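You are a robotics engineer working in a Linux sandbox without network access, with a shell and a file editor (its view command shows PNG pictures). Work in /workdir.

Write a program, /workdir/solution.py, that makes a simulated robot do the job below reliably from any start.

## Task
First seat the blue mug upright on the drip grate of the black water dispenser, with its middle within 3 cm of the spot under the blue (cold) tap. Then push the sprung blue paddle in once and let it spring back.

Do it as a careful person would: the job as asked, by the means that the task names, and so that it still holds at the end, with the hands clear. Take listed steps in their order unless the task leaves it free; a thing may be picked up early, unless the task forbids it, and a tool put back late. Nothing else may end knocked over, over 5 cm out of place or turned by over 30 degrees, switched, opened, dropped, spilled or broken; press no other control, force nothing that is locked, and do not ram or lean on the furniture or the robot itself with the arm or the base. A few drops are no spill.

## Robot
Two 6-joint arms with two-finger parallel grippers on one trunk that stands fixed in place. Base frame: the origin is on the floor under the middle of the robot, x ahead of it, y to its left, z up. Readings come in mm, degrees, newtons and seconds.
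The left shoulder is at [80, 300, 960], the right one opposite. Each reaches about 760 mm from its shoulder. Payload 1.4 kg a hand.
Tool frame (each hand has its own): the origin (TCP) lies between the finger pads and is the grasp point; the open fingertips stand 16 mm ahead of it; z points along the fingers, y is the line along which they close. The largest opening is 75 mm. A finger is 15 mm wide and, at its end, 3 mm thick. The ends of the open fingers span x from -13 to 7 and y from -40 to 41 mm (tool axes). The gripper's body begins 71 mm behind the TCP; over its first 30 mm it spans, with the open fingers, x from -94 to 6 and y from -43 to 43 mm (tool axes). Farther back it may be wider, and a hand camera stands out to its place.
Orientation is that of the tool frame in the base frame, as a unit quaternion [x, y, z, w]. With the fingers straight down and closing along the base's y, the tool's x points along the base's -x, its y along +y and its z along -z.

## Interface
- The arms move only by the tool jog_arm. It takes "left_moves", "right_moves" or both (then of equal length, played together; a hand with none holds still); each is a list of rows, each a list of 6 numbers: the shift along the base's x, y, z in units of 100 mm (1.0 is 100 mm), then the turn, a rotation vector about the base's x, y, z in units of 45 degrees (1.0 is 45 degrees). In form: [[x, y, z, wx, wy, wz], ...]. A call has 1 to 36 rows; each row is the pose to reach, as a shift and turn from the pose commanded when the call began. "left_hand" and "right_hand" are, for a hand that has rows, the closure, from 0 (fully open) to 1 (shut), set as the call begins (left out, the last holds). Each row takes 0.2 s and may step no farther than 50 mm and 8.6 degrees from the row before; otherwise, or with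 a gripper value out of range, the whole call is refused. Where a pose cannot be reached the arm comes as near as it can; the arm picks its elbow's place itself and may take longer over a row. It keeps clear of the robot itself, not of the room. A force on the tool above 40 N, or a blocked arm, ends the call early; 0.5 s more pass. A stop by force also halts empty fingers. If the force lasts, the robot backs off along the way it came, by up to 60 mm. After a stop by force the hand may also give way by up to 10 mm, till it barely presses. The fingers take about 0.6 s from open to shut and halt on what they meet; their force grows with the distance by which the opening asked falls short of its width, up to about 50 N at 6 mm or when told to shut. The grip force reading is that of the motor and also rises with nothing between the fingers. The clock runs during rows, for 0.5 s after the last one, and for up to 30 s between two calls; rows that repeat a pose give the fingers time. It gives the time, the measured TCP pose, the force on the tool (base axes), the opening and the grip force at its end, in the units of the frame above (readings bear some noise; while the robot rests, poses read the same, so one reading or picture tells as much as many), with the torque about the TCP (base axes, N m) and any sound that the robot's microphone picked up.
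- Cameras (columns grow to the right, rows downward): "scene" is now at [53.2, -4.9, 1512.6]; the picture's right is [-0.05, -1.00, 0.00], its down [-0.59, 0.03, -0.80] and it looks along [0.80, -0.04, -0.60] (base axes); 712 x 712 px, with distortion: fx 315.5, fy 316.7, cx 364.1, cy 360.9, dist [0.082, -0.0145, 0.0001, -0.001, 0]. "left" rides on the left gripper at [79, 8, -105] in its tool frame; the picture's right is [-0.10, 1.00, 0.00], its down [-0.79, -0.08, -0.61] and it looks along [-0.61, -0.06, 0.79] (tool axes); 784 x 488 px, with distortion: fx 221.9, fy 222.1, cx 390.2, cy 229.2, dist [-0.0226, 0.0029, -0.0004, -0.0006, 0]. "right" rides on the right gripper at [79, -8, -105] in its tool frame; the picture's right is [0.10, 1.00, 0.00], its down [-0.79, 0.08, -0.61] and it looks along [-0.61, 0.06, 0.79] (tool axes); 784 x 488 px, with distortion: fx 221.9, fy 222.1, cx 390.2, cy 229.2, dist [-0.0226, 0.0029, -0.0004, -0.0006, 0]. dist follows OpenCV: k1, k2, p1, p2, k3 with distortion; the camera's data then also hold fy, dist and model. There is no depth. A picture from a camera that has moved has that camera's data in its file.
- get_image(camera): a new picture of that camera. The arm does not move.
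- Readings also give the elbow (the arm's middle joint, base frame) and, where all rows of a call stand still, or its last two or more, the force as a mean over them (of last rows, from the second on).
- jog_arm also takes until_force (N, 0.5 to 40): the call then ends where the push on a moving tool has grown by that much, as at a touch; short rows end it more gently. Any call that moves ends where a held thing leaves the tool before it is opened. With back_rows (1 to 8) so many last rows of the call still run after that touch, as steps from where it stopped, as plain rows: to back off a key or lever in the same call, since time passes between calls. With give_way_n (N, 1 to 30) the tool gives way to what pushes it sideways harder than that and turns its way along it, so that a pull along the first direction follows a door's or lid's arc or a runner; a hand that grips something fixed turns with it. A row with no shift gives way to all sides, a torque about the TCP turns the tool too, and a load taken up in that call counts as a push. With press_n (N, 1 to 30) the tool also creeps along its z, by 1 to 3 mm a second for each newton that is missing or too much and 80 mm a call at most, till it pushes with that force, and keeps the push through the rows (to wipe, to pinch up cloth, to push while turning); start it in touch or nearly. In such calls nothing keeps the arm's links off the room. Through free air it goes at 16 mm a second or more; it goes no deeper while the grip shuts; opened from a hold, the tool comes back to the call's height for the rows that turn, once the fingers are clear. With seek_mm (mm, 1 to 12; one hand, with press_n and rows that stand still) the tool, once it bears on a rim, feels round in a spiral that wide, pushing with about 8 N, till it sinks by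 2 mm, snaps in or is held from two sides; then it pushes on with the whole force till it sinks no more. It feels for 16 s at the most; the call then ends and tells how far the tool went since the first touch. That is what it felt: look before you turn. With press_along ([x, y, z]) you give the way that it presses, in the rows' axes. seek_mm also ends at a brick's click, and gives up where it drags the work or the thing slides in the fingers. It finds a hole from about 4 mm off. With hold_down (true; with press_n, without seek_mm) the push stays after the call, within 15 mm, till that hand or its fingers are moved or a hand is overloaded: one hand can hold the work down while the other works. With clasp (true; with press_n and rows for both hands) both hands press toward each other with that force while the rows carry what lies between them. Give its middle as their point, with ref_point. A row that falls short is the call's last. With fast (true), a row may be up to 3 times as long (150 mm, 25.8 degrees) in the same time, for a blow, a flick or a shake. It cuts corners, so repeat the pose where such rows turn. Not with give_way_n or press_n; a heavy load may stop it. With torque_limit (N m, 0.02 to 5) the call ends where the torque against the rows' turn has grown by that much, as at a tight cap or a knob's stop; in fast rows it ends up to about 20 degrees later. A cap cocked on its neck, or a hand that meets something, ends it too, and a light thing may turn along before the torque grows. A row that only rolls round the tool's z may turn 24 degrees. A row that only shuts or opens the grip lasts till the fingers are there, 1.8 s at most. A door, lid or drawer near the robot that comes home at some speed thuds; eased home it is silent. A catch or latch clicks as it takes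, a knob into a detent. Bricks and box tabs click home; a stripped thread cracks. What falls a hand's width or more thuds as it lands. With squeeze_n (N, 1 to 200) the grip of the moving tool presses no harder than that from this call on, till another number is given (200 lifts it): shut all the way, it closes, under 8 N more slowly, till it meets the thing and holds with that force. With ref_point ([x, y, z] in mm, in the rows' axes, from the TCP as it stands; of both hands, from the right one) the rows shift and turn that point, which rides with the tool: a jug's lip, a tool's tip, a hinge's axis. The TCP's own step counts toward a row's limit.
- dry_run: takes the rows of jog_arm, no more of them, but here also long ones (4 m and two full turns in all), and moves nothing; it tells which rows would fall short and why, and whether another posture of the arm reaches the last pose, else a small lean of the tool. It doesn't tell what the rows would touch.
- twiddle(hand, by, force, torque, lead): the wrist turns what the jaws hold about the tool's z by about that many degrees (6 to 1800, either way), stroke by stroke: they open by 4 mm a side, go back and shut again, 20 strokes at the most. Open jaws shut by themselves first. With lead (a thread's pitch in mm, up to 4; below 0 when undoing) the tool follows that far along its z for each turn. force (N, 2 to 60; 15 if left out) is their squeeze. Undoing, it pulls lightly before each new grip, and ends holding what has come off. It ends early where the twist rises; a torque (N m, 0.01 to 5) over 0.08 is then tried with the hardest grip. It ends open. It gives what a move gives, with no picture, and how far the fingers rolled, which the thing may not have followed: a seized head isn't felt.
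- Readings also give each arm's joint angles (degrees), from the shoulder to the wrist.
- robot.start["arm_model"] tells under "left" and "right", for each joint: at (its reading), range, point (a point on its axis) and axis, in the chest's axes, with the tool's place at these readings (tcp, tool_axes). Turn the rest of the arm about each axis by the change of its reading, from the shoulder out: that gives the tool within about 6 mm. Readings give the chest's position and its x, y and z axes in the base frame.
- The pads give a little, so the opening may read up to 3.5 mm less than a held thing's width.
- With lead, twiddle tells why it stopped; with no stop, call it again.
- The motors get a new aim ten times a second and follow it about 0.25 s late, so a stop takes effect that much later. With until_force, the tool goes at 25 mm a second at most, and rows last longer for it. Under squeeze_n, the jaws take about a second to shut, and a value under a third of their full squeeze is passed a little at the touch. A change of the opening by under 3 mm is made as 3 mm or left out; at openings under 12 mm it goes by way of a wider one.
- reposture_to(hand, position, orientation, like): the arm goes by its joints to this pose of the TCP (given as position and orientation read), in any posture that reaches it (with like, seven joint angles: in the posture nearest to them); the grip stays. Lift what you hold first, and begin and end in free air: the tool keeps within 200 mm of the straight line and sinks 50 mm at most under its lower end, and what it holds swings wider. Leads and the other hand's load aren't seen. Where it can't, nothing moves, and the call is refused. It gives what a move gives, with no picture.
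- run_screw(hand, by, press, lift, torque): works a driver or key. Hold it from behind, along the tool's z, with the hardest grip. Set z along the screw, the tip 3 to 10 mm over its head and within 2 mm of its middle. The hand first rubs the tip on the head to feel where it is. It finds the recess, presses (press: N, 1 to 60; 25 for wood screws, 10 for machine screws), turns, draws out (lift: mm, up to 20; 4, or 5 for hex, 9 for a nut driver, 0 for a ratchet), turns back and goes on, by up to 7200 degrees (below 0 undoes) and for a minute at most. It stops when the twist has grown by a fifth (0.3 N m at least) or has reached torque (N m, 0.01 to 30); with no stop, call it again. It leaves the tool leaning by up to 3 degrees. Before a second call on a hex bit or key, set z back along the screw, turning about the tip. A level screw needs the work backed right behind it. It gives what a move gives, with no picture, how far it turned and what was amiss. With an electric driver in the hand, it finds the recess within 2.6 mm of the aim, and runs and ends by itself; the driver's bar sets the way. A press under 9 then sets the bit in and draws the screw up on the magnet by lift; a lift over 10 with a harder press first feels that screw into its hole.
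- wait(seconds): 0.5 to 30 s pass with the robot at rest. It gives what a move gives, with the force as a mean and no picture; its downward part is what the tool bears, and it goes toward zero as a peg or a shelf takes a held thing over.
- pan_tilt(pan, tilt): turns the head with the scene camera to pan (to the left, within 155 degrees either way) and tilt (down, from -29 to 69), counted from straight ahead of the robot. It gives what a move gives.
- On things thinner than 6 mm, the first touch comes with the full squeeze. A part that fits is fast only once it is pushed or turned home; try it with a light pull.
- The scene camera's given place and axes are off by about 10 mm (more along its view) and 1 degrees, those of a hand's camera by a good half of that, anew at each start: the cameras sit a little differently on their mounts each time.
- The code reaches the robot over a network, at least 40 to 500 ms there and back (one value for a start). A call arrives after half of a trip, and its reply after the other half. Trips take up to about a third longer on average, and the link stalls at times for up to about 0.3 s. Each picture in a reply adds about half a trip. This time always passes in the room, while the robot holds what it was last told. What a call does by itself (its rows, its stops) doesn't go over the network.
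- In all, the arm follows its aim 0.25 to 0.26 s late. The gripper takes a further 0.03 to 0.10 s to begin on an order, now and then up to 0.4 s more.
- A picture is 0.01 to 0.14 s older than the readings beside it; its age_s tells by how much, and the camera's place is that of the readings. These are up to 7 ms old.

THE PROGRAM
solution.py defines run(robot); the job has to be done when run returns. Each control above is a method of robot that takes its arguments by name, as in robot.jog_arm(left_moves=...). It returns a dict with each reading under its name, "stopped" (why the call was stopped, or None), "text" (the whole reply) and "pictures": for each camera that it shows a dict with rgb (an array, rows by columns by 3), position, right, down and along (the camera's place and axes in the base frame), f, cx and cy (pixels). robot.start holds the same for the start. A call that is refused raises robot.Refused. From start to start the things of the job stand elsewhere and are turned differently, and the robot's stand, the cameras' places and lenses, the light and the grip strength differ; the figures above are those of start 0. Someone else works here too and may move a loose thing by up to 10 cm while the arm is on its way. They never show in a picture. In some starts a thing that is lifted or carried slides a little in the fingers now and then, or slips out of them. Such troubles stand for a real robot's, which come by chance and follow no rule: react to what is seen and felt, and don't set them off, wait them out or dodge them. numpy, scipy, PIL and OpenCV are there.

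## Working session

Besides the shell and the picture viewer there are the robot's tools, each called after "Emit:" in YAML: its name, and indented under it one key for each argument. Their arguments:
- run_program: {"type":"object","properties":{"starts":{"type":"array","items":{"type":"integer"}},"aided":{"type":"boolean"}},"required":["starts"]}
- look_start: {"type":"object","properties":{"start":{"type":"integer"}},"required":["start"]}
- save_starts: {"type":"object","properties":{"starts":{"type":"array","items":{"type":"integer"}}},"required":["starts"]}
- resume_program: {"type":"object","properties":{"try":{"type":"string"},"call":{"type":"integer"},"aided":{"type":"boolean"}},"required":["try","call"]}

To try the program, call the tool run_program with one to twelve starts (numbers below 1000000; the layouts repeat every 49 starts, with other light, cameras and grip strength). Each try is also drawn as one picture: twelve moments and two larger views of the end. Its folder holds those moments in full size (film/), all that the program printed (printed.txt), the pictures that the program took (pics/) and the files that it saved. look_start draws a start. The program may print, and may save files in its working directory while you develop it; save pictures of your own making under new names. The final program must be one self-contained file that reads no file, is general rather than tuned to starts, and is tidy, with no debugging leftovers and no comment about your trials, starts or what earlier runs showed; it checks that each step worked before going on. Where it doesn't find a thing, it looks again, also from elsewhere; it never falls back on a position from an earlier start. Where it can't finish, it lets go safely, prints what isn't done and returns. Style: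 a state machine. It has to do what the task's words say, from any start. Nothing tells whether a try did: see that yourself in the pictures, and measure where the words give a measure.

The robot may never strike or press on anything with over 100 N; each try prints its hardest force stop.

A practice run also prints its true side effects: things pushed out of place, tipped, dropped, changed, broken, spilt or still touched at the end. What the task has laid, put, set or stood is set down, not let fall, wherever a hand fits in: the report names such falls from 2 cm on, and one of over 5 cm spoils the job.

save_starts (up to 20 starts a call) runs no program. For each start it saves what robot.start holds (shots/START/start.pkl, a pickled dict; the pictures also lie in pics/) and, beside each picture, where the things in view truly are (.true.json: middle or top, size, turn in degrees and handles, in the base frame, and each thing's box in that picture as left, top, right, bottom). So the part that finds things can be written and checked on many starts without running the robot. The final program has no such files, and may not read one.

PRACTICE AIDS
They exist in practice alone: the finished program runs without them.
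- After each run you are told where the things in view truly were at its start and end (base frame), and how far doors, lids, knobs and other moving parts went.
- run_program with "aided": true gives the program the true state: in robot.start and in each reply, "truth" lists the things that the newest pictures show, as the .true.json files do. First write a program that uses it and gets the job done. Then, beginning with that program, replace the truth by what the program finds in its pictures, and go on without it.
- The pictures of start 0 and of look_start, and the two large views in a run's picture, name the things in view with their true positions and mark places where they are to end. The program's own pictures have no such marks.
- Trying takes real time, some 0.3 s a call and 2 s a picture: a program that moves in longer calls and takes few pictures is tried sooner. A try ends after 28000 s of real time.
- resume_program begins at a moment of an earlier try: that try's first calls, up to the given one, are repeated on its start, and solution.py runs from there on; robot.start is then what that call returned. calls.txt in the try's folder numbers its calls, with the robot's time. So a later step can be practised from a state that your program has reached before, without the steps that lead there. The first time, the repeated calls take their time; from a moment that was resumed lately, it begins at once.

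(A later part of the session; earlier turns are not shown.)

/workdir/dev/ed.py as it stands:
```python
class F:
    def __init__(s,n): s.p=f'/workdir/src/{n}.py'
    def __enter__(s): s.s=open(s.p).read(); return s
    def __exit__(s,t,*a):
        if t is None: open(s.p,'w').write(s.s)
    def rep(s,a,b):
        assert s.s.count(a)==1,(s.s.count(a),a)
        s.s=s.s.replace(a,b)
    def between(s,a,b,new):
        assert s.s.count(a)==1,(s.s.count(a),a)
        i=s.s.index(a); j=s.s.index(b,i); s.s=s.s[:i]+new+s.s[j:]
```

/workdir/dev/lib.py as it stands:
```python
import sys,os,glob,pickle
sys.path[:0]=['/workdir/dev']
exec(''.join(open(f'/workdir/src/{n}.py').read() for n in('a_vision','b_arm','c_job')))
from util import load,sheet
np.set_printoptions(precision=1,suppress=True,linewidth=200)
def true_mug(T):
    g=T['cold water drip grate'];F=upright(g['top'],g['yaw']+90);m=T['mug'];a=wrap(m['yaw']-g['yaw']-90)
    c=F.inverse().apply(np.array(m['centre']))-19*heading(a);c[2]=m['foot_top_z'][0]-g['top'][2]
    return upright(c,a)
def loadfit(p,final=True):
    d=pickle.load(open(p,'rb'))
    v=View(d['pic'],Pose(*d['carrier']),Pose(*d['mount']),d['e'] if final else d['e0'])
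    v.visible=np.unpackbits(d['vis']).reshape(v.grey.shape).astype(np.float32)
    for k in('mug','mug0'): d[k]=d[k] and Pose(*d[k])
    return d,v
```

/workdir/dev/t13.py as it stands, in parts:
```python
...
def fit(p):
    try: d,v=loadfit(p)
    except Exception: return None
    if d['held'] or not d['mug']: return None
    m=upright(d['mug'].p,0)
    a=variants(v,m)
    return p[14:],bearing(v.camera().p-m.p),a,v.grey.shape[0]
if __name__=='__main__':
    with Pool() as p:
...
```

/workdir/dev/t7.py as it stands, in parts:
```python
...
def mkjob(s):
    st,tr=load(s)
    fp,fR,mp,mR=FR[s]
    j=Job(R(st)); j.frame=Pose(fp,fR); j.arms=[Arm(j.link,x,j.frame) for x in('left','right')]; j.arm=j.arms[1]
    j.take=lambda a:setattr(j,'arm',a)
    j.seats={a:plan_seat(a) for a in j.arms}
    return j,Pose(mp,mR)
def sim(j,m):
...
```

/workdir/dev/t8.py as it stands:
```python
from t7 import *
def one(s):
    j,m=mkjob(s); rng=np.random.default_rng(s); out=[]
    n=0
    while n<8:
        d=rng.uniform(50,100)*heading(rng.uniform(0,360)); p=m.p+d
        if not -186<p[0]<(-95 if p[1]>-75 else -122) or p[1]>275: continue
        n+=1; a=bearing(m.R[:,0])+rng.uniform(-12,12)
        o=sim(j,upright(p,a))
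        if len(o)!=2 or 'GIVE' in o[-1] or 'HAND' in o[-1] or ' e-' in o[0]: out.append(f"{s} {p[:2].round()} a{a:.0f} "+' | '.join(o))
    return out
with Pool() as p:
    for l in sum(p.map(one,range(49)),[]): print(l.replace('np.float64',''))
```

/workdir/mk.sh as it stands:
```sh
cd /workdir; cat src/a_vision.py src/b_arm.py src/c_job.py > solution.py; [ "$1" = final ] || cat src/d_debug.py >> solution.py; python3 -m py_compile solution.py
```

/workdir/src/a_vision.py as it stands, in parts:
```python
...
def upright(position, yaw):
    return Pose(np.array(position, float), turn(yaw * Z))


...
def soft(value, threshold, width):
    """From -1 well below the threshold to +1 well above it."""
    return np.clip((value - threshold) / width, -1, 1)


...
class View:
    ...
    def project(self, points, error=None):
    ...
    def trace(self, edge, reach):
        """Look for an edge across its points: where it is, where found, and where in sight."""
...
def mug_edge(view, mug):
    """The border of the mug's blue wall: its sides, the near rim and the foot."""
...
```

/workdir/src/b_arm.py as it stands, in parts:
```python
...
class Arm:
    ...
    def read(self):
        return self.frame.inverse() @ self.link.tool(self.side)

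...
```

```bash
cd /workdir/dev && python3 - <<'EOF'
import re
s=open('t13.py').read()
s=s.replace("    m=upright(d['mug'].p,0)\n    a=variants","    m=upright(d['mug'].p,0)\n    e=mug_edge(v,m);px,f,sg=v.trace(e,3);sh=np.mean(f&(np.linalg.norm(px-v.project(e.points),axis=1)<1.3))\n    if sh<0.68*sg.mean(): return None\n    a=variants")
s=s.replace("a,v.grey.shape[0]","a,(v.grey.shape[0],round(sh,2))").replace(">6:",">3:")
open('t13.py','w').write(s)
EOF
python3 t13.py 2>&1 | tail -40
```

```text
49 [0.6 0.6 0.6] [0.6 0.6 0.5]
971
030_start149/fit069.pkl -166 [165.1 165.8 -18.6] (712, np.float64(0.84))
031_start215/fit002.pkl 127 [101.1 -80.8 -80.8] (712, np.float64(0.96))
031_start215/fit004.pkl 127 [101.  -80.7 -80.7] (712, np.float64(0.96))
031_start237/fit069.pkl 168 [-171.1 -171.4   18.8] (712, np.float64(0.72))
```

```bash
cd /workdir/dev && cat > /tmp/e1.py <<'EOF'
from ed import F
with F('a_vision') as f:
    f.rep("""        self.is_handle = np.minimum(self.is_blue, soft(r / (g + 1), 0.68, 0.1))
""","""        within_blue = cv2.erode(self.is_blue, np.ones((3, 3)))
        self.is_handle = np.minimum(within_blue, soft(r / (g + 1), 0.68, 0.1))
""")
EOF
PYTHONPATH=. python3 /tmp/e1.py
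cat > t14.py <<'EOF'
from t7 import *
j,m=mkjob(19)
print([a.root for a in j.arms])
for e in ((0,)*6,(2.1,1,-5,-.2,-1.2,-1.6),(2,1,-5,0,0,-4),(2,1,-5,0,0,4)):
  j.arms[1].error=np.array(e,float)
  for a in (-96,-92,-88,-84,-80,-75,-70):
    print(e[5],a,' | '.join(sim(j,upright(m.p,a))).replace('np.float64',''))
EOF
python3 t14.py; grep -v miss ../runs/017_start19/log.txt | grep -v ' fit ' | head -24
```

```text
[array([-414. ,  443.1,  -14.9]), array([-812.7,   -5.3,  -14.9])]
0 -96 sw r -99 (0.45, 56, (78, 20), 14) e18 | grasp l m31 [-146. -120.] a-15
0 -92 sw r -103 (0.45, 56, (90, 20), 14) e30 | grasp l m32 [-146. -107.] a-15
0 -88 sw r -107 (0.45, 56, (90, 20), 14) e19 | grasp l m31 [-149. -103.] a-15
0 -84 sw r -111 (0.45, 56, (90, 20), 14) e6 | grasp l m31 [-151. -100.] a-15
0 -80 sw r -115 (0.45, 56, (90, 20), 14) e-6 | grasp l m31 [-154.  -97.] a-15
0 -75 GIVEUP
0 -70 GIVEUP
-1.6 -96 sw r -99 (0.45, 56, (90, 20), 14) e35 | grasp l m32 [-144. -110.] a-15
-1.6 -92 sw r -103 (0.45, 56, (90, 20), 14) e24 | grasp l m32 [-146. -107.] a-15
-1.6 -88 sw r -107 (0.45, 56, (90, 20), 14) e12 | grasp l m31 [-149. -103.] a-15
-1.6 -84 sw r -111 (0.45, 56, (90, 20), 14) e-0 | grasp l m31 [-151. -100.] a-15
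-1.6 -80 GIVEUP
-1.6 -75 GIVEUP
-1.6 -70 GIVEUP
-4 -96 sw r -99 (0.45, 56, (90, 20), 14) e35 | grasp l m32 [-144. -110.] a-15
-4 -92 sw r -103 (0.45, 56, (90, 20), 14) e23 | grasp l m32 [-146. -107.] a-15
-4 -88 sw r -107 (0.45, 56, (90, 20), 14) e11 | grasp l m31 [-149. -103.] a-15
-4 -84 sw r -111 (0.45, 56, (90, 20), 14) e-2 | grasp l m31 [-151. -100.] a-15
-4 -80 GIVEUP
-4 -75 GIVEUP
-4 -70 GIVEUP
4 -96 sw r -99 (0.45, 56, (78, 20), 14) e26 | grasp l m31 [-146. -120.] a-15
4 -92 sw r -103 (0.45, 56, (78, 20), 14) e13 | grasp l m31 [-148. -117.] a-15
4 -88 sw r -107 (0.45, 56, (90, 20), 14) e25 | grasp l m31 [-149. -103.] a-15
4 -84 sw r -111 (0.45, 56, (90, 20), 14) e13 | grasp l m31 [-151. -100.] a-15
4 -80 sw r -115 (0.45, 56, (90, 20), 14) e2 | grasp l m31 [-154.  -97.] a-15
4 -75 GIVEUP
4 -70 GIVEUP
[0.0] STATE survey None  | true [-180.4 -185.9] z-40 a-90 tilt0 pad-0.0
[5.5]    mv l 17 [-257.1  200.2  115.1] y-57 p40 reach70 clr132 cmd [ 1.1 -3.   2.2] F [-0.9  1.4 -2.6] w 75.1 
[9.2]    mv r 14 [-725.1 -278.3  116.2] y-72 p40 reach69 clr489 cmd [-0.6  1.8 -3.3] F [ 2.7 -1.8  2. ] w 75.1 
[9.2] STATE search right  | true [-180.4 -185.9] z-40 a-90 tilt0 pad-0.0
[9.2] STATE decide right  | true [-180.4 -185.9] z-40 a-90 tilt0 pad-0.0
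[15.4]    mv r 18 [-283.5   37.   114.7] y5 p22 reach113 clr154 cmd [4.  1.3 1.1] F [-5.3 -0.7 -2.1] w 75.1 
[15.4]  locate right [-6.2 -8.4  1.8  0.9 -0.7 -2.1] True
[15.4] STATE turn_mug right (np.float64(-106.40416302778539), 0.45, 56, (90, 20), 14) | true [-180.4 -185.9] z-40 a-90 tilt0 pad-0.0
[19.9]    mv r 14 [-225.5 -284.7   31.4] y1 p14 reach59 clr62 cmd [  1.3  -0.4 -13.2] F [-0.2  0.7  2.8] w 0.0 
[19.9]  see True [-180.  -187.6  -40. ] a-86 lean0.0 e [-7.4 -8.3  3.2  1.5 -0.5 -1.6] | true [-180.4 -185.9] z-40 a-90 tilt0 pad-0.0
[23.5]    mv r 8 [-168.9 -281.6   15.7] y4 p14 reach15 clr46 cmd [ 2.8  2.1 -7.2] F [-10.5   4.5  -1.1] w 0.0 
[23.5]  see True [-179.4 -186.5  -40. ] a-88 lean0.0 e [ -7.9 -11.6   4.1   1.3  -0.5  -1.7] | true [-180.4 -185.9] z-40 a-90 tilt0 pad-0.0
[34.4]    mv r 41 [-222.8 -108.2    6.4] y-37 p15 reach85 clr37 cmd [ 0.1 -1.9  8.9] F [10.3  0.3 -1.4] w 0.0 
[36.2]    mv r 5 [-267.1  -75.1   46.1] y-37 p14 reach76 clr88 cmd [-3.5  1.3  2.7] F [ 5.3 -0.3 -0.3] w 0.0 
[38.1]    mv r 3 [-268.1  -74.9   45. ] y-37 p14 reach76 clr79 cmd [-2.4  1.2  3.8] F [ 3.8 -0.1 -0.9] w 75.1 
[38.1]  see True [-134.3  -97.3  -40. ] a-171 lean0.0 e [ -7.3 -10.9   3.3   0.6  -2.   -1.5] | true [-135.4  -96.1] z-40 a-170 tilt0 pad-0.0
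[38.1] STATE decide right  | true [-135.4  -96.1] z-40 a-170 tilt0 pad-0.0
[43.8]    mv r 19 [-724.3 -282.5  115.7] y-72 p40 reach68 clr488 cmd [ 0.7 -0.1 -0.8] F [-0.   2.5 -3.1] w 75.1 
[46.1]    mv l 7 [-253.2  167.2  113.6] y-30 p22 reach70 clr143 cmd [-0.6 -1.8 -3.7] F [0.6 1.2 2. ] w 75.1 
[46.1]  locate left [ -3.2 -11.4   0.1   1.3  -0.5  -0.4] True
[46.1] STATE turn_mug left (np.float64(-24.4810272905969), 0.12, 56, (35, 20), 14) | true [-135.4  -96.1] z-40 a-170 tilt0 pad-0.0
[50.3]    mv l 12 [-257.1 -108.3   29.3] y-26 p14 reach40 clr68 cmd [-1.5  0.  -7.1] F [-0.1 -0.3  2.4] w 0.0 
[50.3]  see True [-133.4  -96.2  -40. ] a-170 lean0.0 e [ -2.3 -12.2  -2.8   1.7  -1.2  -0.7] | true [-135.4  -96.1] z-40 a-170 tilt0 pad-0.0
[53.1]    mv l 6 [-207.2 -130.3   14.9] y-25 p14 reach47 clr46 cmd [ 2.3 -3.2 -1.8] F [-1.6  6.6 -0.5] w 0.0 
```

```bash
cd /workdir/dev && cat > /tmp/e1.py <<'EOF'
from ed import F
with F('b_arm') as f:
    f.rep("(35, 50, 65, 78, 90), (5, 20, 35)","(35, 50, 65, 78, 90, 104), (5, 20, 35)")
    f.rep("np.tan(np.radians(slants - 12)))","np.tan(np.radians(np.minimum(slants, 90) - 12)))")
with F('c_job') as f:
    f.rep('"""Whether the mug is seen with its handle toward the hand; in profile its turn is unclear."""','"""Whether the mug is seen with its handle toward the hand, which shows its turn well."""')
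EOF
PYTHONPATH=. python3 /tmp/e1.py; python3 t14.py; python3 t7.py | awk '{print}' | cut -c1-150 | grep -E "104|GIVE|HAND|e-|^19 "; python3 t8.py | grep -c GIVE;  python3 t8.py | grep -E "GIVE|104," | cut -c1-200
```

```text
[array([-414. ,  443.1,  -14.9]), array([-812.7,   -5.3,  -14.9])]
0 -96 sw r -99 (0.45, 56, (78, 20), 14) e18 | grasp l m31 [-146. -120.] a-15
0 -92 sw r -103 (0.45, 56, (90, 20), 14) e30 | grasp l m32 [-146. -107.] a-15
0 -88 sw r -107 (0.45, 56, (90, 20), 14) e19 | grasp l m31 [-149. -103.] a-15
0 -84 sw r -111 (0.45, 56, (104, 20), 14) e32 | grasp l m32 [-147.  -80.] a-15
0 -80 sw r -115 (0.45, 56, (104, 20), 14) e22 | grasp l m32 [-151.  -76.] a-15
0 -75 sw r -120 (0.45, 56, (104, 20), 14) e9 | grasp l m31 [-156.  -71.] a-15
0 -70 sw r -125 (0.45, 56, (104, 20), 14) e-5 | grasp l m30 [-162.  -67.] a-15
-1.6 -96 sw r -99 (0.45, 56, (90, 20), 14) e35 | grasp l m32 [-144. -110.] a-15
-1.6 -92 sw r -103 (0.45, 56, (90, 20), 14) e24 | grasp l m32 [-146. -107.] a-15
-1.6 -88 sw r -107 (0.45, 56, (104, 20), 14) e35 | grasp l m33 [-143.  -84.] a-15
-1.6 -84 sw r -111 (0.45, 56, (104, 20), 14) e26 | grasp l m32 [-147.  -80.] a-15
-1.6 -80 sw r -115 (0.45, 56, (104, 20), 14) e16 | grasp l m32 [-151.  -76.] a-15
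-1.6 -75 sw r -120 (0.45, 56, (104, 20), 14) e2 | grasp l m31 [-156.  -71.] a-15
-1.6 -70 GIVEUP
-4 -96 sw r -99 (0.45, 56, (90, 20), 14) e35 | grasp l m32 [-144. -110.] a-15
-4 -92 sw r -103 (0.45, 56, (90, 20), 14) e23 | grasp l m32 [-146. -107.] a-15
-4 -88 sw r -107 (0.45, 56, (104, 20), 14) e37 | grasp l m33 [-143.  -84.] a-15
-4 -84 sw r -111 (0.45, 56, (104, 20), 14) e27 | grasp l m32 [-147.  -80.] a-15
-4 -80 sw r -115 (0.45, 56, (104, 20), 14) e16 | grasp l m32 [-151.  -76.] a-15
-4 -75 sw r -120 (0.45, 56, (104, 20), 14) e1 | grasp l m31 [-156.  -71.] a-15
-4 -70 GIVEUP
4 -96 sw r -99 (0.45, 56, (78, 20), 14) e26 | grasp l m31 [-146. -120.] a-15
4 -92 sw r -103 (0.45, 56, (78, 20), 14) e13 | grasp l m31 [-148. -117.] a-15
4 -88 sw r -107 (0.45, 56, (90, 20), 14) e25 | grasp l m31 [-149. -103.] a-15
4 -84 sw r -111 (0.45, 56, (90, 20), 14) e13 | grasp l m31 [-151. -100.] a-15
4 -80 sw r -115 (0.45, 56, (104, 20), 14) e26 | grasp l m32 [-151.  -76.] a-15
4 -75 sw r -120 (0.45, 56, (104, 20), 14) e14 | grasp l m31 [-156.  -71.] a-15
4 -70 sw r -125 (0.45, 56, (104, 20), 14) e1 | grasp l m30 [-162.  -67.] a-15
19 [-179. -188.] a-88 seats [11, -34] sw r -107 (0.45, 56, (90, 20), 14) e19 | grasp l m31 [-148. -103.] a-15 1.6s
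3
Still running in the background as job /tmp/bash_jobs.1000/ffe2e92ecf77 (pid 6520).
```

```bash
tail -n +30 /tmp/bash_jobs.1000/ffe2e92ecf77/stdout; cd /workdir && sh mk.sh
```

```text
19 [-179. -188.] a-88 seats [11, -34] sw r -107 (0.45, 56, (90, 20), 14) e19 | grasp l m31 [-148. -103.] a-15 1.6s
3
19 [-122. -221.] a-78 GIVEUP
19 [-155. -241.] a-87 sw r -108 (0.12, 56, (104, 35), 14) e-6 | grasp l m24 [-136. -135.] a-15
19 [-124. -262.] a-90 GIVEUP
19 [-152. -237.] a-88 sw r -107 (0.12, 56, (104, 35), 14) e-6 | grasp l m27 [-132. -131.] a-15
19 [-128. -167.] a-80 GIVEUP
19 [-128. -173.] a-86 sw r -109 (0.12, 56, (104, 5), 14) e-3 | grasp l m36 [-126.  -81.] a-15
```

Emit:
run_program:
  starts: [215,68,117]

```text
start 215: the program ran to its end; ended at 10 s after 4 calls; force stops 0; side effects: none; picture: runs/032_start215/film.png
truly, at the start (base frame, mm): mug middle [798.0, -162.0, 965.0], turned -48.0 degrees; cold water drip grate top [794.0, 111.0, 957.0], turned -48.0 degrees; cold water paddle middle [754.0, 75.0, 1181.0], turned to -0.0 degrees (shut 0.0, open 9.0); creamer cup middle [418.0, 580.0, 988.0], turned 42.0 degrees; creamer cup middle [394.0, 616.0, 992.0], turned 21.0 degrees; creamer cup middle [442.0, 553.0, 993.0], turned 160.0 degrees; creamer cup middle [415.0, 606.0, 1012.0], turned -27.0 degrees; tea sachet middle [204.0, 688.0, 958.0], turned -48.0 degrees; tea sachet middle [207.0, 692.0, 958.0], turned -48.0 degrees; tea sachet middle [211.0, 694.0, 958.0], turned -48.0 degrees; tea sachet middle [213.0, 698.0, 958.0], turned -48.0 degrees; tea sachet middle [229.0, 711.0, 1029.0], turned -48.0 degrees; creamer cup middle [432.0, 614.0, 979.0], turned -134.0 degrees; tea sachet middle [232.0, 714.0, 1029.0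], turned -48.0 degrees; tea sachet middle [236.0, 716.0, 1029.0], turned -48.0 degrees; creamer cup middle [456.0, 585.0, 979.0], turned -54.0 degrees
truly, at the end (base frame, mm): mug middle [798.0, -162.0, 965.0], turned -48.0 degrees; cold water drip grate top [794.0, 111.0, 957.0], turned -48.0 degrees; cold water paddle middle [754.0, 75.0, 1181.0], turned to -0.0 degrees (shut 0.0, open 9.0); cup lid middle [558.0, 348.0, 1062.0], turned -131.0 degrees; cup lid middle [558.0, 348.0, 1053.0], turned -127.0 degrees; cup lid middle [558.0, 348.0, 1071.0], turned 16.0 degrees; cup lid middle [558.0, 348.0, 1044.0], turned 99.0 degrees; cup lid middle [558.0, 348.0, 1035.0], turned -148.0 degrees; cup lid middle [558.0, 348.0, 1026.0], turned 141.0 degrees; cup lid middle [558.0, 348.0, 1017.0], turned -88.0 degrees; cup lid middle [558.0, 348.0, 1008.0], turned 169.0 degrees; cup lid middle [558.0, 348.0, 999.0], turned -92.0 degrees; cup lid middle [558.0, 348.0, 991.0], turned -117.0 degrees; cup lid middle [558.0, 348.0, 982.0], turned -17.0 degrees; cup lid middle [558.0, 348.0, 973.0], turned -118.0 degrees; cup lid middle [558.0, 348.0, 964.0], turned -151.0 degrees
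truly, parts that move: cold water paddle turns from 0 (shut) to 9 (open) degrees: -0 at the start, -0 to -0 on the way, -0 at the end
Not done: seating the mug and pushing the paddle (the mug's handle is out of reach).

start 68: the program ran to its end; ended at 141 s after 78 calls; force stops 0; side effects: staff mug tipped; picture: runs/032_start68/film.png
truly, at the start (base frame, mm): mug middle [577.0, -185.0, 975.0], turned -93.0 degrees; cold water drip grate top [768.0, 10.0, 967.0], turned -93.0 degrees; cold water paddle middle [714.0, 13.0, 1191.0], turned to -0.0 degrees (shut 0.0, open 9.0); cup lid middle [768.0, 345.0, 938.0], turned 94.0 degrees; cup lid middle [768.0, 345.0, 947.0], turned 19.0 degrees; cup lid middle [768.0, 345.0, 956.0], turned 131.0 degrees; coffee drawer middle [754.0, -260.0, 762.0], slid to 0.0 (shut 0.0, open 360.0); cup lid middle [768.0, 345.0, 965.0], turned 77.0 degrees; cup lid middle [768.0, 345.0, 974.0], turned 164.0 degrees; cup lid middle [768.0, 345.0, 983.0], turned -163.0 degrees; cup lid middle [768.0, 345.0, 992.0], turned -62.0 degrees; cup lid middle [768.0, 345.0, 1001.0], turned -162.0 degrees; cup lid middle [768.0, 345.0, 1010.0], turned -137.0 degrees; cup lid middle [768.0, 345.0, 1018.0], turned 124.0 degrees; cup lid middle [768.0, 345.0, 1027.0], turned -133.0 degrees; cup lid middle [768.0, 345.0, 1036.0], turned 96.0 degrees
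truly, at the end (base frame, mm): mug middle [602.0, 119.0, 958.0], turned 136.0 degrees; cold water drip grate top [768.0, 10.0, 967.0], turned -93.0 degrees; cold water paddle middle [714.0, 13.0, 1191.0], turned to -0.0 degrees (shut 0.0, open 9.0); stirrer middle [718.0, -591.0, 997.0], turned 114.0 degrees; stirrer pot middle [722.0, -577.0, 995.0], turned -113.0 degrees
truly, parts that move: cold water paddle turns from 0 (shut) to 9 (open) degrees: -0 at the start, -0 to -0 on the way, -0 at the end; coffee drawer slides from 0 (shut) to 360 (open) mm: 0 at the start, 0 to 0 on the way, 0 at the end; hot water paddle turns from 0 (shut) to 9 (open) degrees: -0 at the start, -0 to -0 on the way, -0 at the end; hot water safety key slides from 0 (shut) to 3 (open) mm: -0 at the start, -0 to -0 on the way, -0 at the end; carafe regular key slides from 0 (shut) to 3 (open) mm: -0 at the start, -0 to -0 on the way, -0 at the end; large regular key slides from 0 (shut) to 3 (open) mm: -0 at the start, -0 to -0 on the way, -0 at the end; small regular key slides from 0 (shut) to 3 (open) mm: -0 at the start, -0 to -0 on the way, -0 at the end; coffee stop key slides from 0 (shut) to 3 (open) mm: -0 at the start, -0 to -0 on the way, -0 at the end
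Move interrupted (stopped in row 3 (right hand): the held thing left the tool; the commanded pose is now the measured one).
Not done: seating the mug and pushing the paddle (no upright mug is in sight).

start 117: the program ran to its end; ended at 11 s after 4 calls; force stops 0; side effects: none; picture: runs/032_start117/film.png
truly, at the start (base frame, mm): mug middle [798.0, -162.0, 966.0], turned -48.0 degrees; cold water drip grate top [794.0, 111.0, 959.0], turned -48.0 degrees; cold water paddle middle [754.0, 75.0, 1182.0], turned to -0.0 degrees (shut 0.0, open 9.0); creamer cup middle [418.0, 580.0, 990.0], turned 42.0 degrees; creamer cup middle [442.0, 553.0, 994.0], turned 160.0 degrees; creamer cup middle [415.0, 606.0, 1013.0], turned -27.0 degrees; tea sachet middle [204.0, 688.0, 960.0], turned -48.0 degrees; tea sachet middle [207.0, 692.0, 960.0], turned -48.0 degrees; tea sachet middle [211.0, 694.0, 960.0], turned -48.0 degrees; tea sachet middle [213.0, 698.0, 960.0], turned -48.0 degrees; tea sachet middle [229.0, 711.0, 1031.0], turned -48.0 degrees; creamer cup middle [432.0, 614.0, 980.0], turned -134.0 degrees; tea sachet middle [232.0, 714.0, 1031.0], turned -48.0 degrees; tea sachet middle [236.0, 716.0, 1031.0], turned -48.0 degrees; creamer cup middle [456.0, 585.0, 980.0], turned -54.0 degrees; creamer cup middle [404.0, 652.0, 991.0], turned -90.0 degrees
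truly, at the end (base frame, mm): mug middle [798.0, -162.0, 966.0], turned -48.0 degrees; cold water drip grate top [794.0, 111.0, 959.0], turned -48.0 degrees; cold water paddle middle [754.0, 75.0, 1182.0], turned to -0.0 degrees (shut 0.0, open 9.0); cup lid middle [558.0, 348.0, 1072.0], turned 16.0 degrees; cup lid middle [558.0, 348.0, 1063.0], turned -131.0 degrees; cup lid middle [558.0, 348.0, 1054.0], turned -127.0 degrees; cup lid middle [558.0, 348.0, 1045.0], turned 99.0 degrees; cup lid middle [558.0, 348.0, 1036.0], turned -148.0 degrees; cup lid middle [558.0, 348.0, 1028.0], turned 141.0 degrees; cup lid middle [558.0, 348.0, 1019.0], turned -88.0 degrees; cup lid middle [558.0, 348.0, 1010.0], turned 169.0 degrees; cup lid middle [558.0, 348.0, 1001.0], turned -92.0 degrees; cup lid middle [558.0, 348.0, 992.0], turned -117.0 degrees; cup lid middle [558.0, 348.0, 983.0], turned -17.0 degrees; cup lid middle [558.0, 348.0, 974.0], turned -118.0 degrees; cup lid middle [558.0, 348.0, 965.0], turned -151.0 degrees
truly, parts that move: cold water paddle turns from 0 (shut) to 9 (open) degrees: -0 at the start, -0 to -0 on the way, -0 at the end
Not done: seating the mug and pushing the paddle (the mug's handle is out of reach).
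```

```bash
cd /workdir && for s in 215 117; do grep -v miss runs/032_start$s/log.txt | tail -4; done; grep -v miss runs/032_start68/log.txt | grep -v ' fit ' | cut -c1-190
```

```text
[9.2]    fit 3 cold1.00/1.00 hot1.00/1.00 tray1.00/1.00 mug0.41/1.00 nose0.85/0.90
[9.2]    fit 4 cold1.00/1.00 hot1.00/1.00 tray1.00/1.00 mug0.96/1.00 nose0.85/0.90
[9.2] STATE decide right  
[9.2] END [-179.3 -189.3  -40. ] a-81 lean0.0  cpu 3
[10.0]    fit 3 cold1.00/1.00 hot1.00/1.00 tray1.00/1.00 mug0.40/1.00 nose0.70/0.73
[10.0]    fit 4 cold1.00/1.00 hot1.00/1.00 tray1.00/1.00 mug0.25/1.00 nose0.70/0.73
[10.0] STATE decide right  
[10.0] END [-179.1 -188.8  -40. ] a-85 lean0.0  cpu 3
[0.0] STATE survey None  
[5.3]    mv l 14 [-493.2  416.6  113.9] y35 p40 reach77 clr285 cmd [-2.9  0.3 -1.1] F [1.5 0.8 1.9] w 75.0 
[9.1]    mv r 14 [-423.5 -467.6  114.6] y-26 p40 reach77 clr231 cmd [-0.9  0.9 -1.8] F [2.3 1.3 1.5] w 75.0 
[9.1] STATE search right  
[9.1] STATE decide right  
[15.1]    mv r 15 [-253.4  -61.3  113.3] y30 p22 reach140 clr140 cmd [1.6 3.8 2.9] F [-4.3 -2.3 -1. ] w 75.0 
[15.1]  locate right [ -1.1 -16.6  -6.4   0.8  -0.   -2.2] True
[15.1] STATE turn_mug right (np.float64(-88.88535597977085), 0.45, 56, (35, 20), 30) 
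[19.3]    mv r 11 [-185.4 -308.1   41.5] y54 p30 reach57 clr61 cmd [-0.7  2.1 -6.4] F [ 0.8 -1.6  1.5] w 0.0 
[19.3]  see True [-179.4 -187.4  -40. ] a-91 lean0.0 e [ -7.  -18.3  -8.4   0.7   0.   -2.4] 
[23.2]    mv r 7 [-160.2 -266.9   15.5] y54 p30 reach64 clr25 cmd [ 3.1  1.5 -1.9] F [-4.4  0.2 -1.9] w 0.0 
[23.2]  see True [-180.  -187.2  -40. ] a-91 lean0.0 e [ -6.7 -19.2  -7.8   0.6   0.5  -2.6] 
[31.1]    mv r 30 [-234.4 -140.8    6.1] y-20 p30 reach66 clr36 cmd [ 0.5 -1.   6.8] F [ 3.1  4.7 -0.6] w 0.0 
[33.1]    mv r 5 [-282.5 -122.    59.2] y-19 p30 reach57 clr105 cmd [-0.8 -0.6  9.1] F [-0.7 -1.8 -3.5] w 0.0 
[35.2]    mv r 3 [-282.7 -122.3   61.4] y-19 p30 reach57 clr101 cmd [-0.6 -0.3  6.9] F [2.2 2.  0.4] w 74.8 
[35.2]  see True [-166.3 -117.   -40. ] a176 lean0.0 e [ -2.3 -14.3  -8.3   1.2  -1.5  -2.6] 
[35.2] STATE decide right  
[35.2] STATE grasp right  
[37.8]    mv r 3 [-276.9 -107.8   44.6] y-4 p23 reach75 clr89 cmd [-0.8 -2.1  3.1] F [3.8 4.5 1.1] w 74.8 
[37.8]  see True [-166.2 -117.6  -40. ] a176 lean0.0 e [ -4.3 -13.5  -7.5   1.2  -0.9  -2.3] 
[41.1]    mv r 7 [-226.5 -112.9   11.2] y-4 p17 reach79 clr41 cmd [ 2.6 -0.2 -1.4] F [-4.5 -3.2  0.4] w 74.8 
[41.1]  see True [-165.8 -117.3  -40. ] a175 lean0.0 e [ -5.  -15.6  -6.9   1.2  -1.   -2.3] 
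[43.4]    mv r 2 [-217.9 -112.2   11.5] y-4 p17 reach79 clr42 cmd [ 2.3 -1.4 -1.9] F [-6.6 -3.6 -0.6] w 74.8 
[43.4]  see True [-165.4 -117.2  -40. ] a176 lean0.0 e [ -4.2 -16.   -6.3   1.3  -0.9  -2.2] 
[46.2]    mv r 3 [-217.2 -113.2   12. ] y-4 p17 reach79 clr42 cmd [ 2.4 -0.8 -1.8] F [-3.2 -3.   0.7] w 12.4 
[46.2] STATE lift right  
[48.4]    mv r 6 [-217.  -115.1   25.4] y-4 p18 reach80 clr55 cmd [ 8.3  3.4 39.4] F [-1.9  0.2 -4.6] w 12.4 
[48.4]  hold True [-165.4 -117.9  -28.7] a176 lean1.2 inhand [-1.2 -0.3  0.5 -0.2  0.  -0.1] e [ -4.7 -14.6  -8.1   1.1  -0.6  -2.1] 
[48.4] STATE carry right [-14.  -3.   0.] a-155 lean0.0 
[50.9]    mv r 2 [-187.1 -114.    33.3] y-4 p17 reach84 clr63 cmd [ 9.4  4.1 27.3] F [-5.2 -4.1 -2.2] w 12.4 
[52.1]    mv r 1 [-187.7 -114.1   28.1] y-4 p17 reach84 clr58 cmd [ 5.6  3.8 20.5] F [ 0.  -0.3 -1.8] w 12.4 
[54.0]    mv r 5 [-169.6  -25.1   44.8] y24 p14 reach108 clr57 cmd [ 6.   4.5 15.8] F [-7.6 -5.  -2.4] w 13.6 
[54.0]  hold False [-132.3  -24.4  -24.7] a-157 lean18.1 inhand [ 22.3  12.9 -19.7   5.4 -19.6  -1.1] e [ -2.  -16.1  -7.1   1.3   0.1  -2. ] 
[54.0] STATE recover right  
[54.0]  hold False [-132.5  -25.4  -29.3] a-158 lean18.1 inhand [ 23.5  13.1 -23.6   5.4 -19.8  -1.8] e [ -1.6 -16.4  -7.8   1.2  -0.1  -2. ] 
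[57.0]    mv r 1 [-167.5  -24.9   45.4] y25 p14 reach108 clr55 cmd [ 0.4  2.5 15.5] F [ 5.2  3.5 -0.9] w 13.6 
[58.3]    mv r 2 [-172.   -27.9   42.7] y24 p15 reach113 clr59 cmd [-4.   0.8  8.1] F [5.7 3.9 0.9] w 13.6 
[59.9]    mv r 3 [-172.3  -28.    42.7] y24 p15 reach113 clr59 cmd [-3.7  0.9  8.1] F [5.2 2.8 0.5] w 14.0 
[62.3]    mv r 7 [-191.7  -46.9   21.1] y24 p16 reach128 clr51 cmd [-3.4 -0.3  2.5] F [ 3.9  3.2 -0.8] w 14.0 
[63.5]    mv r 1 [-191.4  -47.2   20.7] y24 p16 reach129 clr51 cmd [-0.3  0.3  0.4] F [-1.7 -0.5 -0.9] w 14.0 
[65.2]    mv r 3 [-191.5  -47.    20.8] y24 p16 reach129 clr51 cmd [-0.2  0.1  0.3] F [-0.3 -0.5  0.6] w 35.8 
[65.2] STATE look_again right  
[67.2]    mv r 5 [-247.6  -71.8   21.3] y24 p16 reach121 clr54 cmd [-1.2  0.8  4.7] F [ 4.4  2.1 -0.8] w 35.8 
[68.6]    mv r 2 [-275.9  -84.2   57.2] y24 p25 reach134 clr93 cmd [-0.4  2.6  8. ] F [ 1.9  1.1 -0.1] w 74.8 
[68.6]  see True [-133.3  -27.4  -40. ] a-159 lean0.0 e [ -1.  -15.6  -8.2   0.9  -0.3  -2.3] 
[68.6] STATE decide right  
[68.6] STATE grasp right  
[71.1]    mv r 3 [-239.5  -67.6   36.8] y21 p24 reach131 clr66 cmd [5.4 0.3 3.4] F [-5.3 -3.6 -1.5] w 74.8 
[71.1]  see True [-133.2  -26.9  -40. ] a-159 lean0.0 e [ -2.5 -13.9  -7.4   1.   -0.1  -2. ] 
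[74.4]    mv r 7 [-189.2  -47.5   14.4] y21 p17 reach128 clr44 cmd [ 2.6 -1.  -3.3] F [-4.9 -2.4 -0.9] w 74.8 
[74.4]  see True [-132.6  -26.7  -40. ] a-159 lean0.0 e [ -2.  -15.7  -7.    1.1  -0.2  -2.1] 
[76.7]    mv r 2 [-182.8  -44.    12.5] y21 p17 reach130 clr43 cmd [ 2.6 -0.1 -3.6] F [-5.1 -4.6 -0.5] w 74.8 
[76.7]  see True [-132.7  -27.1  -40. ] a-159 lean0.0 e [ -0.5 -17.8  -7.3   1.   -0.2  -2.2] 
[79.6]    mv r 3 [-180.1  -45.5   13.5] y21 p17 reach131 clr44 cmd [ 1.4 -0.6 -4.9] F [-1.6 -1.1  0.6] w 12.4 
[79.6] STATE lift right  
[81.8]    mv r 6 [-179.4  -46.    20.3] y20 p18 reach124 clr50 cmd [ 8.2  4.7 52. ] F [-0.3  0.1 -6.8] w 12.4 
[82.9]    mv r 1 [-179.7  -45.1   27.2] y21 p17 reach124 clr57 cmd [ 6.   5.2 47.9] F [ 4.6  3.2 -3.7] w 12.4 
[82.9]  hold True [-131.7  -27.1  -27. ] a-159 lean0.5 inhand [-0.8 -0.  -1.   0.1  0.2  0.1] e [ -1.6 -17.9  -8.    0.8   0.   -2.2] 
[82.9] STATE carry right [-10.  -6.   0.] a-155 lean0.0 
[85.2]    mv r 1 [-173.6  -28.1   33.3] y25 p17 reach111 clr60 cmd [11.6  3.6 32.5] F [-3.2 -0.6 -1.5] w 12.4 
[85.2]  hold True [-127.4   -5.4  -20.2] a-155 lean0.3 inhand [-0.3  0.  -1.   0.1 -0.1 -0.1] e [ -2.7 -17.9  -8.6   0.8  -0.   -2. ] 
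[87.8]   !! stopped in row 3 (right hand): the held thing left the tool; the commanded pose is now the measured one ['stopped in row 3 (right hand): the held thing left the tool; the command
[87.8] STATE recover right  
[89.8]    mv r 1 [-152.7  -27.2   78. ] y25 p16 reach78 clr69 cmd [ 7.7  1.2 22.4] F [1.7 2.1 2.9] w 0.0 
[91.5]    mv r 3 [-152.5  -27.2   76.3] y25 p17 reach77 clr68 cmd [ 7.5  1.2 24.1] F [-1.4 -1.3  0. ] w 36.0 
[91.5] STATE look_again right  
[93.3]    mv r 4 [-215.4  -55.9   45.5] y25 p22 reach132 clr75 cmd [ 7.4  1.6 40.4] F [4.3 3.6 1.2] w 36.0 
[94.7]    mv r 2 [-244.7  -70.3   79.3] y25 p26 reach126 clr108 cmd [ 1.7  0.4 19.3] F [-4.3 -2.6 -2.9] w 75.0 
[94.7]  see False [-104.9   -4.4   25.6] a-155 lean0.7 e [ -2.7 -17.9  -8.6   0.8  -0.   -2. ] 
[94.7] STATE search right  
[99.9]    mv r 16 [-423.2 -468.1  111. ] y-25 p39 reach76 clr229 cmd [ 0.3 -0.9 15.4] F [-0.3  1.5 -3.1] w 75.0 
[122.4]    mv l 13 [-271.4  119.   113.8] y-16 p22 reach156 clr148 cmd [ 0.6 -3.8  2.6] F [-4.5  1.7 -0.4] w 75.0 
[122.4]  locate left [  7.1 -13.2 -15.7   0.9   0.5  -1.1] True
[125.0]    mv l 3 [-271.3  119.3  114.2] y-16 p22 reach151 clr148 cmd [-4.   0.3  2. ] F [ 4.2 -2.6  1.6] w 75.0 
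[125.0]  locate left [  6.7 -14.8 -14.6   0.8   0.7  -1.8] True
[129.8]    mv l 13 [-487.8  418.6  116.4] y35 p40 reach73 clr281 cmd [-4.1  0.4  0.2] F [-0.8 -1.2 -2.8] w 75.0 
[133.9]    mv r 15 [-248.2  -62.   107.3] y30 p23 reach118 clr135 cmd [-0.1  3.8 11.8] F [-3.  -2.9 -2.2] w 75.0 
[133.9]  locate right [ -1.4 -16.3  -6.9   0.7  -0.   -2.5] True
[136.9]    mv r 4 [-290.2  -83.8  110.8] y29 p23 reach147 clr148 cmd [-1.  -0.9 12. ] F [6.2 3.8 2.5] w 75.0 
[140.8]    mv r 14 [-421.5 -468.4  111.5] y-25 p41 reach72 clr228 cmd [ 2.1 -1.3  8.9] F [-2.8  1.1 -4.7] w 75.0 
[140.8] END None  cpu 12
```

View /workdir/runs/032_start68/film.png

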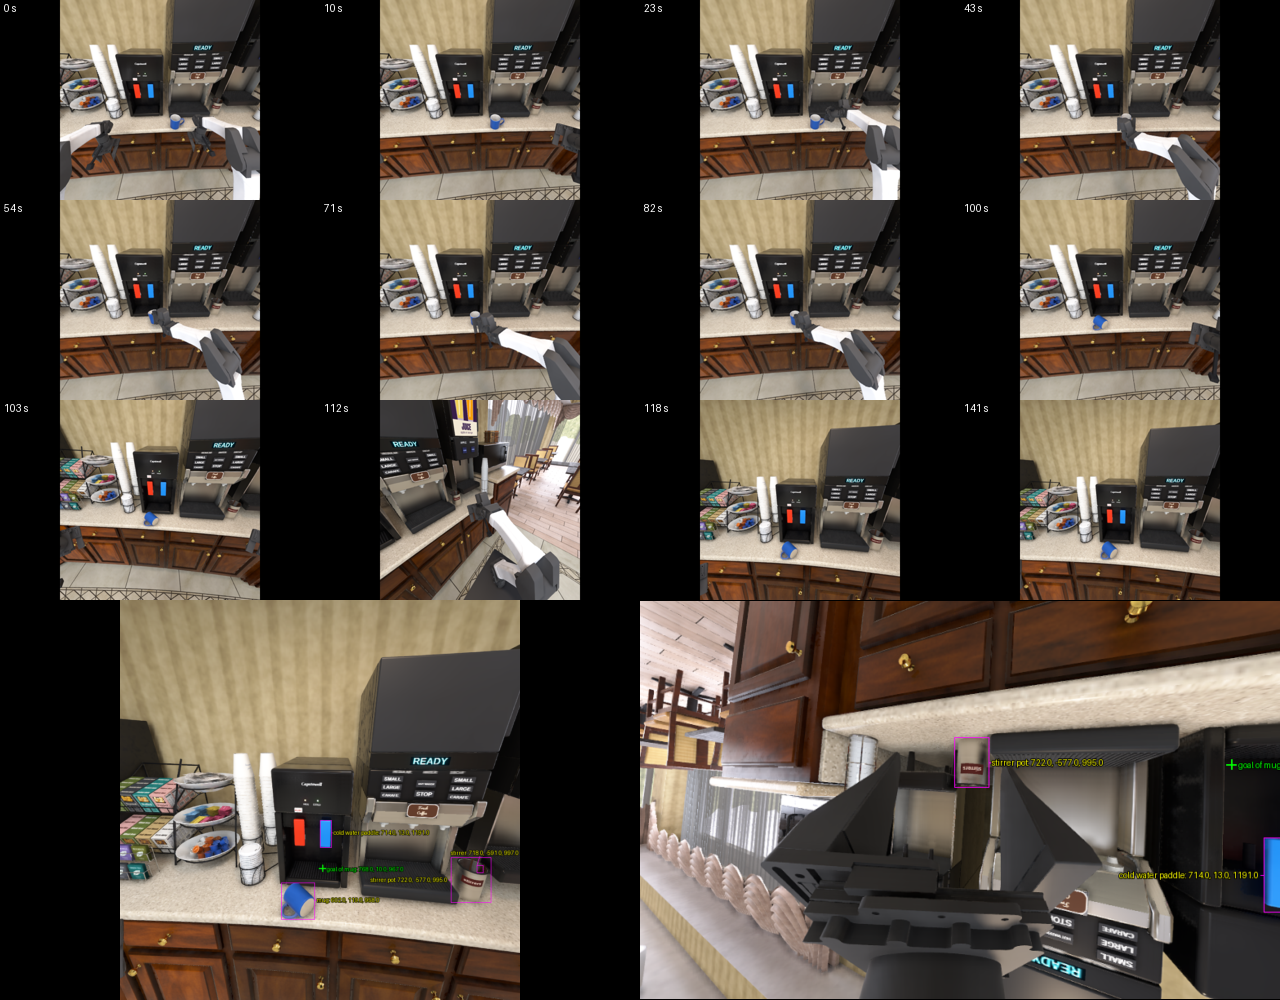

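Emit:
save_starts:
  starts: [49,50,51,52,53,54,55,56,57,58,59,60,61,62,63,64,65,66,67,68]

```text
shots/49: start.pkl, pics/000_scene.true.json, pics/000_right.true.json, pics/000_left.true.json
shots/50: start.pkl, pics/000_scene.true.json, pics/000_right.true.json, pics/000_left.true.json
shots/51: start.pkl, pics/000_scene.true.json, pics/000_right.true.json, pics/000_left.true.json
shots/52: start.pkl, pics/000_scene.true.json, pics/000_right.true.json, pics/000_left.true.json
shots/53: start.pkl, pics/000_scene.true.json, pics/000_right.true.json, pics/000_left.true.json
shots/54: start.pkl, pics/000_scene.true.json, pics/000_right.true.json, pics/000_left.true.json
shots/55: start.pkl, pics/000_scene.true.json, pics/000_right.true.json, pics/000_left.true.json
shots/56: start.pkl, pics/000_scene.true.json, pics/000_right.true.json, pics/000_left.true.json
shots/57: start.pkl, pics/000_scene.true.json, pics/000_right.true.json, pics/000_left.true.json
shots/58: start.pkl, pics/000_scene.true.json, pics/000_right.true.json, pics/000_left.true.json
shots/59: start.pkl, pics/000_scene.true.json, pics/000_right.true.json, pics/000_left.true.json
shots/60: start.pkl, pics/000_scene.true.json, pics/000_right.true.json, pics/000_left.true.json
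shots/61: start.pkl, pics/000_scene.true.json, pics/000_right.true.json, pics/000_left.true.json
shots/62: start.pkl, pics/000_scene.true.json, pics/000_right.true.json, pics/000_left.true.json
shots/63: start.pkl, pics/000_scene.true.json, pics/000_right.true.json, pics/000_left.true.json
shots/64: start.pkl, pics/000_scene.true.json, pics/000_right.true.json, pics/000_left.true.json
shots/65: start.pkl, pics/000_scene.true.json, pics/000_right.true.json, pics/000_left.true.json
shots/66: start.pkl, pics/000_scene.true.json, pics/000_right.true.json, pics/000_left.true.json
shots/67: start.pkl, pics/000_scene.true.json, pics/000_right.true.json, pics/000_left.true.json
shots/68: start.pkl, pics/000_scene.true.json, pics/000_right.true.json, pics/000_left.true.json
```

```bash
cd /workdir/dev && cat util.py; grep -l frames.pkl *.py; du -sh ../shots ../runs; df -h /workdir | tail -1; nproc
```

```text
import json,pickle,glob,numpy as np,cv2
from PIL import Image
def load(s):
    d=pickle.load(open(f'/workdir/shots/{s}/start.pkl','rb'))
    T={t['name']:t for t in json.load(open(f'/workdir/shots/{s}/pics/000_scene.true.json'))['things']}
    return d,T
def loadpic(p):
    c=json.load(open(p.replace('.png','.json')))
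    for k in('position','right','down','along','dist'): c[k]=np.array(c[k],float)
    c['rgb']=np.array(Image.open(p).convert('RGB'));return c
def proj(c,P):
    P=np.atleast_2d(P)-c['position']
    z=P@c['along'];x=P@c['right']/z;y=P@c['down']/z
    k1,k2,p1,p2,k3=c['dist'];r=x*x+y*y;g=1+k1*r+k2*r*r+k3*r**3
    return np.c_[c['cx']+c['f']*(x*g+2*p1*x*y+p2*(r+2*x*x)),c['cy']+c['fy']*(y*g+p1*(r+2*y*y)+2*p2*x*y)]
def ray(c,uv):
    K=np.array([[c['f'],0,c['cx']],[0,c['fy'],c['cy']],[0,0,1]])
    n=cv2.undistortPoints(np.array(uv,float).reshape(-1,1,2),K,np.array(c['dist'],float)).reshape(-1,2)
    d=n[:,:1]*c['right']+n[:,1:]*c['down']+c['along'];return d/np.linalg.norm(d,axis=1)[:,None]
def Rz(a):
    a=np.radians(a);return np.array([[np.cos(a),-np.sin(a),0],[np.sin(a),np.cos(a),0],[0,0,1]])
def sheet(ims,n,path):
    h=max(i.shape[0] for i in ims);w=max(i.shape[1] for i in ims)
    S=np.zeros((h*((len(ims)+n-1)//n),w*n,3),np.uint8)
    for k,i in enumerate(ims): S[k//n*h:k//n*h+i.shape[0],k%n*w:k%n*w+i.shape[1]]=i
    Image.fromarray(S).save(path)
t13.py
t2.py
t7.py
375M	../shots
5.6G	../runs
/dev/vda        252G  7.6G   74G  10% /
2
```

Emit:
save_starts:
  starts: [69,70,71,72,73,74,75,76,77,78,79,80,81,82,83,84,85,86,87,88]

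```text
shots/69: start.pkl, pics/000_scene.true.json, pics/000_right.true.json, pics/000_left.true.json
shots/70: start.pkl, pics/000_scene.true.json, pics/000_right.true.json, pics/000_left.true.json
shots/71: start.pkl, pics/000_scene.true.json, pics/000_right.true.json, pics/000_left.true.json
shots/72: start.pkl, pics/000_scene.true.json, pics/000_right.true.json, pics/000_left.true.json
shots/73: start.pkl, pics/000_scene.true.json, pics/000_right.true.json, pics/000_left.true.json
shots/74: start.pkl, pics/000_scene.true.json, pics/000_right.true.json, pics/000_left.true.json
shots/75: start.pkl, pics/000_scene.true.json, pics/000_right.true.json, pics/000_left.true.json
shots/76: start.pkl, pics/000_scene.true.json, pics/000_right.true.json, pics/000_left.true.json
shots/77: start.pkl, pics/000_scene.true.json, pics/000_right.true.json, pics/000_left.true.json
shots/78: start.pkl, pics/000_scene.true.json, pics/000_right.true.json, pics/000_left.true.json
shots/79: start.pkl, pics/000_scene.true.json, pics/000_right.true.json, pics/000_left.true.json
shots/80: start.pkl, pics/000_scene.true.json, pics/000_right.true.json, pics/000_left.true.json
shots/81: start.pkl, pics/000_scene.true.json, pics/000_right.true.json, pics/000_left.true.json
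shots/82: start.pkl, pics/000_scene.true.json, pics/000_right.true.json, pics/000_left.true.json
shots/83: start.pkl, pics/000_scene.true.json, pics/000_right.true.json, pics/000_left.true.json
shots/84: start.pkl, pics/000_scene.true.json, pics/000_right.true.json, pics/000_left.true.json
shots/85: start.pkl, pics/000_scene.true.json, pics/000_right.true.json, pics/000_left.true.json
shots/86: start.pkl, pics/000_scene.true.json, pics/000_right.true.json, pics/000_left.true.json
shots/87: start.pkl, pics/000_scene.true.json, pics/000_right.true.json, pics/000_left.true.json
shots/88: start.pkl, pics/000_scene.true.json, pics/000_right.true.json, pics/000_left.true.json
```

Emit:
save_starts:
  starts: [89,90,91,92,93,94,95,96,97,98,99,100,101,102,103,104,105,117,166,215]

```text
shots/89: start.pkl, pics/000_scene.true.json, pics/000_right.true.json, pics/000_left.true.json
shots/90: start.pkl, pics/000_scene.true.json, pics/000_right.true.json, pics/000_left.true.json
shots/91: start.pkl, pics/000_scene.true.json, pics/000_right.true.json, pics/000_left.true.json
shots/92: start.pkl, pics/000_scene.true.json, pics/000_right.true.json, pics/000_left.true.json
shots/93: start.pkl, pics/000_scene.true.json, pics/000_right.true.json, pics/000_left.true.json
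shots/94: start.pkl, pics/000_scene.true.json, pics/000_right.true.json, pics/000_left.true.json
shots/95: start.pkl, pics/000_scene.true.json, pics/000_right.true.json, pics/000_left.true.json
shots/96: start.pkl, pics/000_scene.true.json, pics/000_right.true.json, pics/000_left.true.json
shots/97: start.pkl, pics/000_scene.true.json, pics/000_right.true.json, pics/000_left.true.json
shots/98: start.pkl, pics/000_scene.true.json, pics/000_right.true.json, pics/000_left.true.json
shots/99: start.pkl, pics/000_scene.true.json, pics/000_right.true.json, pics/000_left.true.json
shots/100: start.pkl, pics/000_scene.true.json, pics/000_right.true.json, pics/000_left.true.json
shots/101: start.pkl, pics/000_scene.true.json, pics/000_right.true.json, pics/000_left.true.json
shots/102: start.pkl, pics/000_scene.true.json, pics/000_right.true.json, pics/000_left.true.json
shots/103: start.pkl, pics/000_scene.true.json, pics/000_right.true.json, pics/000_left.true.json
shots/104: start.pkl, pics/000_scene.true.json, pics/000_right.true.json, pics/000_left.true.json
shots/105: start.pkl, pics/000_scene.true.json, pics/000_right.true.json, pics/000_left.true.json
shots/117: start.pkl, pics/000_scene.true.json, pics/000_right.true.json, pics/000_left.true.json
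shots/166: start.pkl, pics/000_scene.true.json, pics/000_right.true.json, pics/000_left.true.json
shots/215: start.pkl, pics/000_scene.true.json, pics/000_right.true.json, pics/000_left.true.json
```

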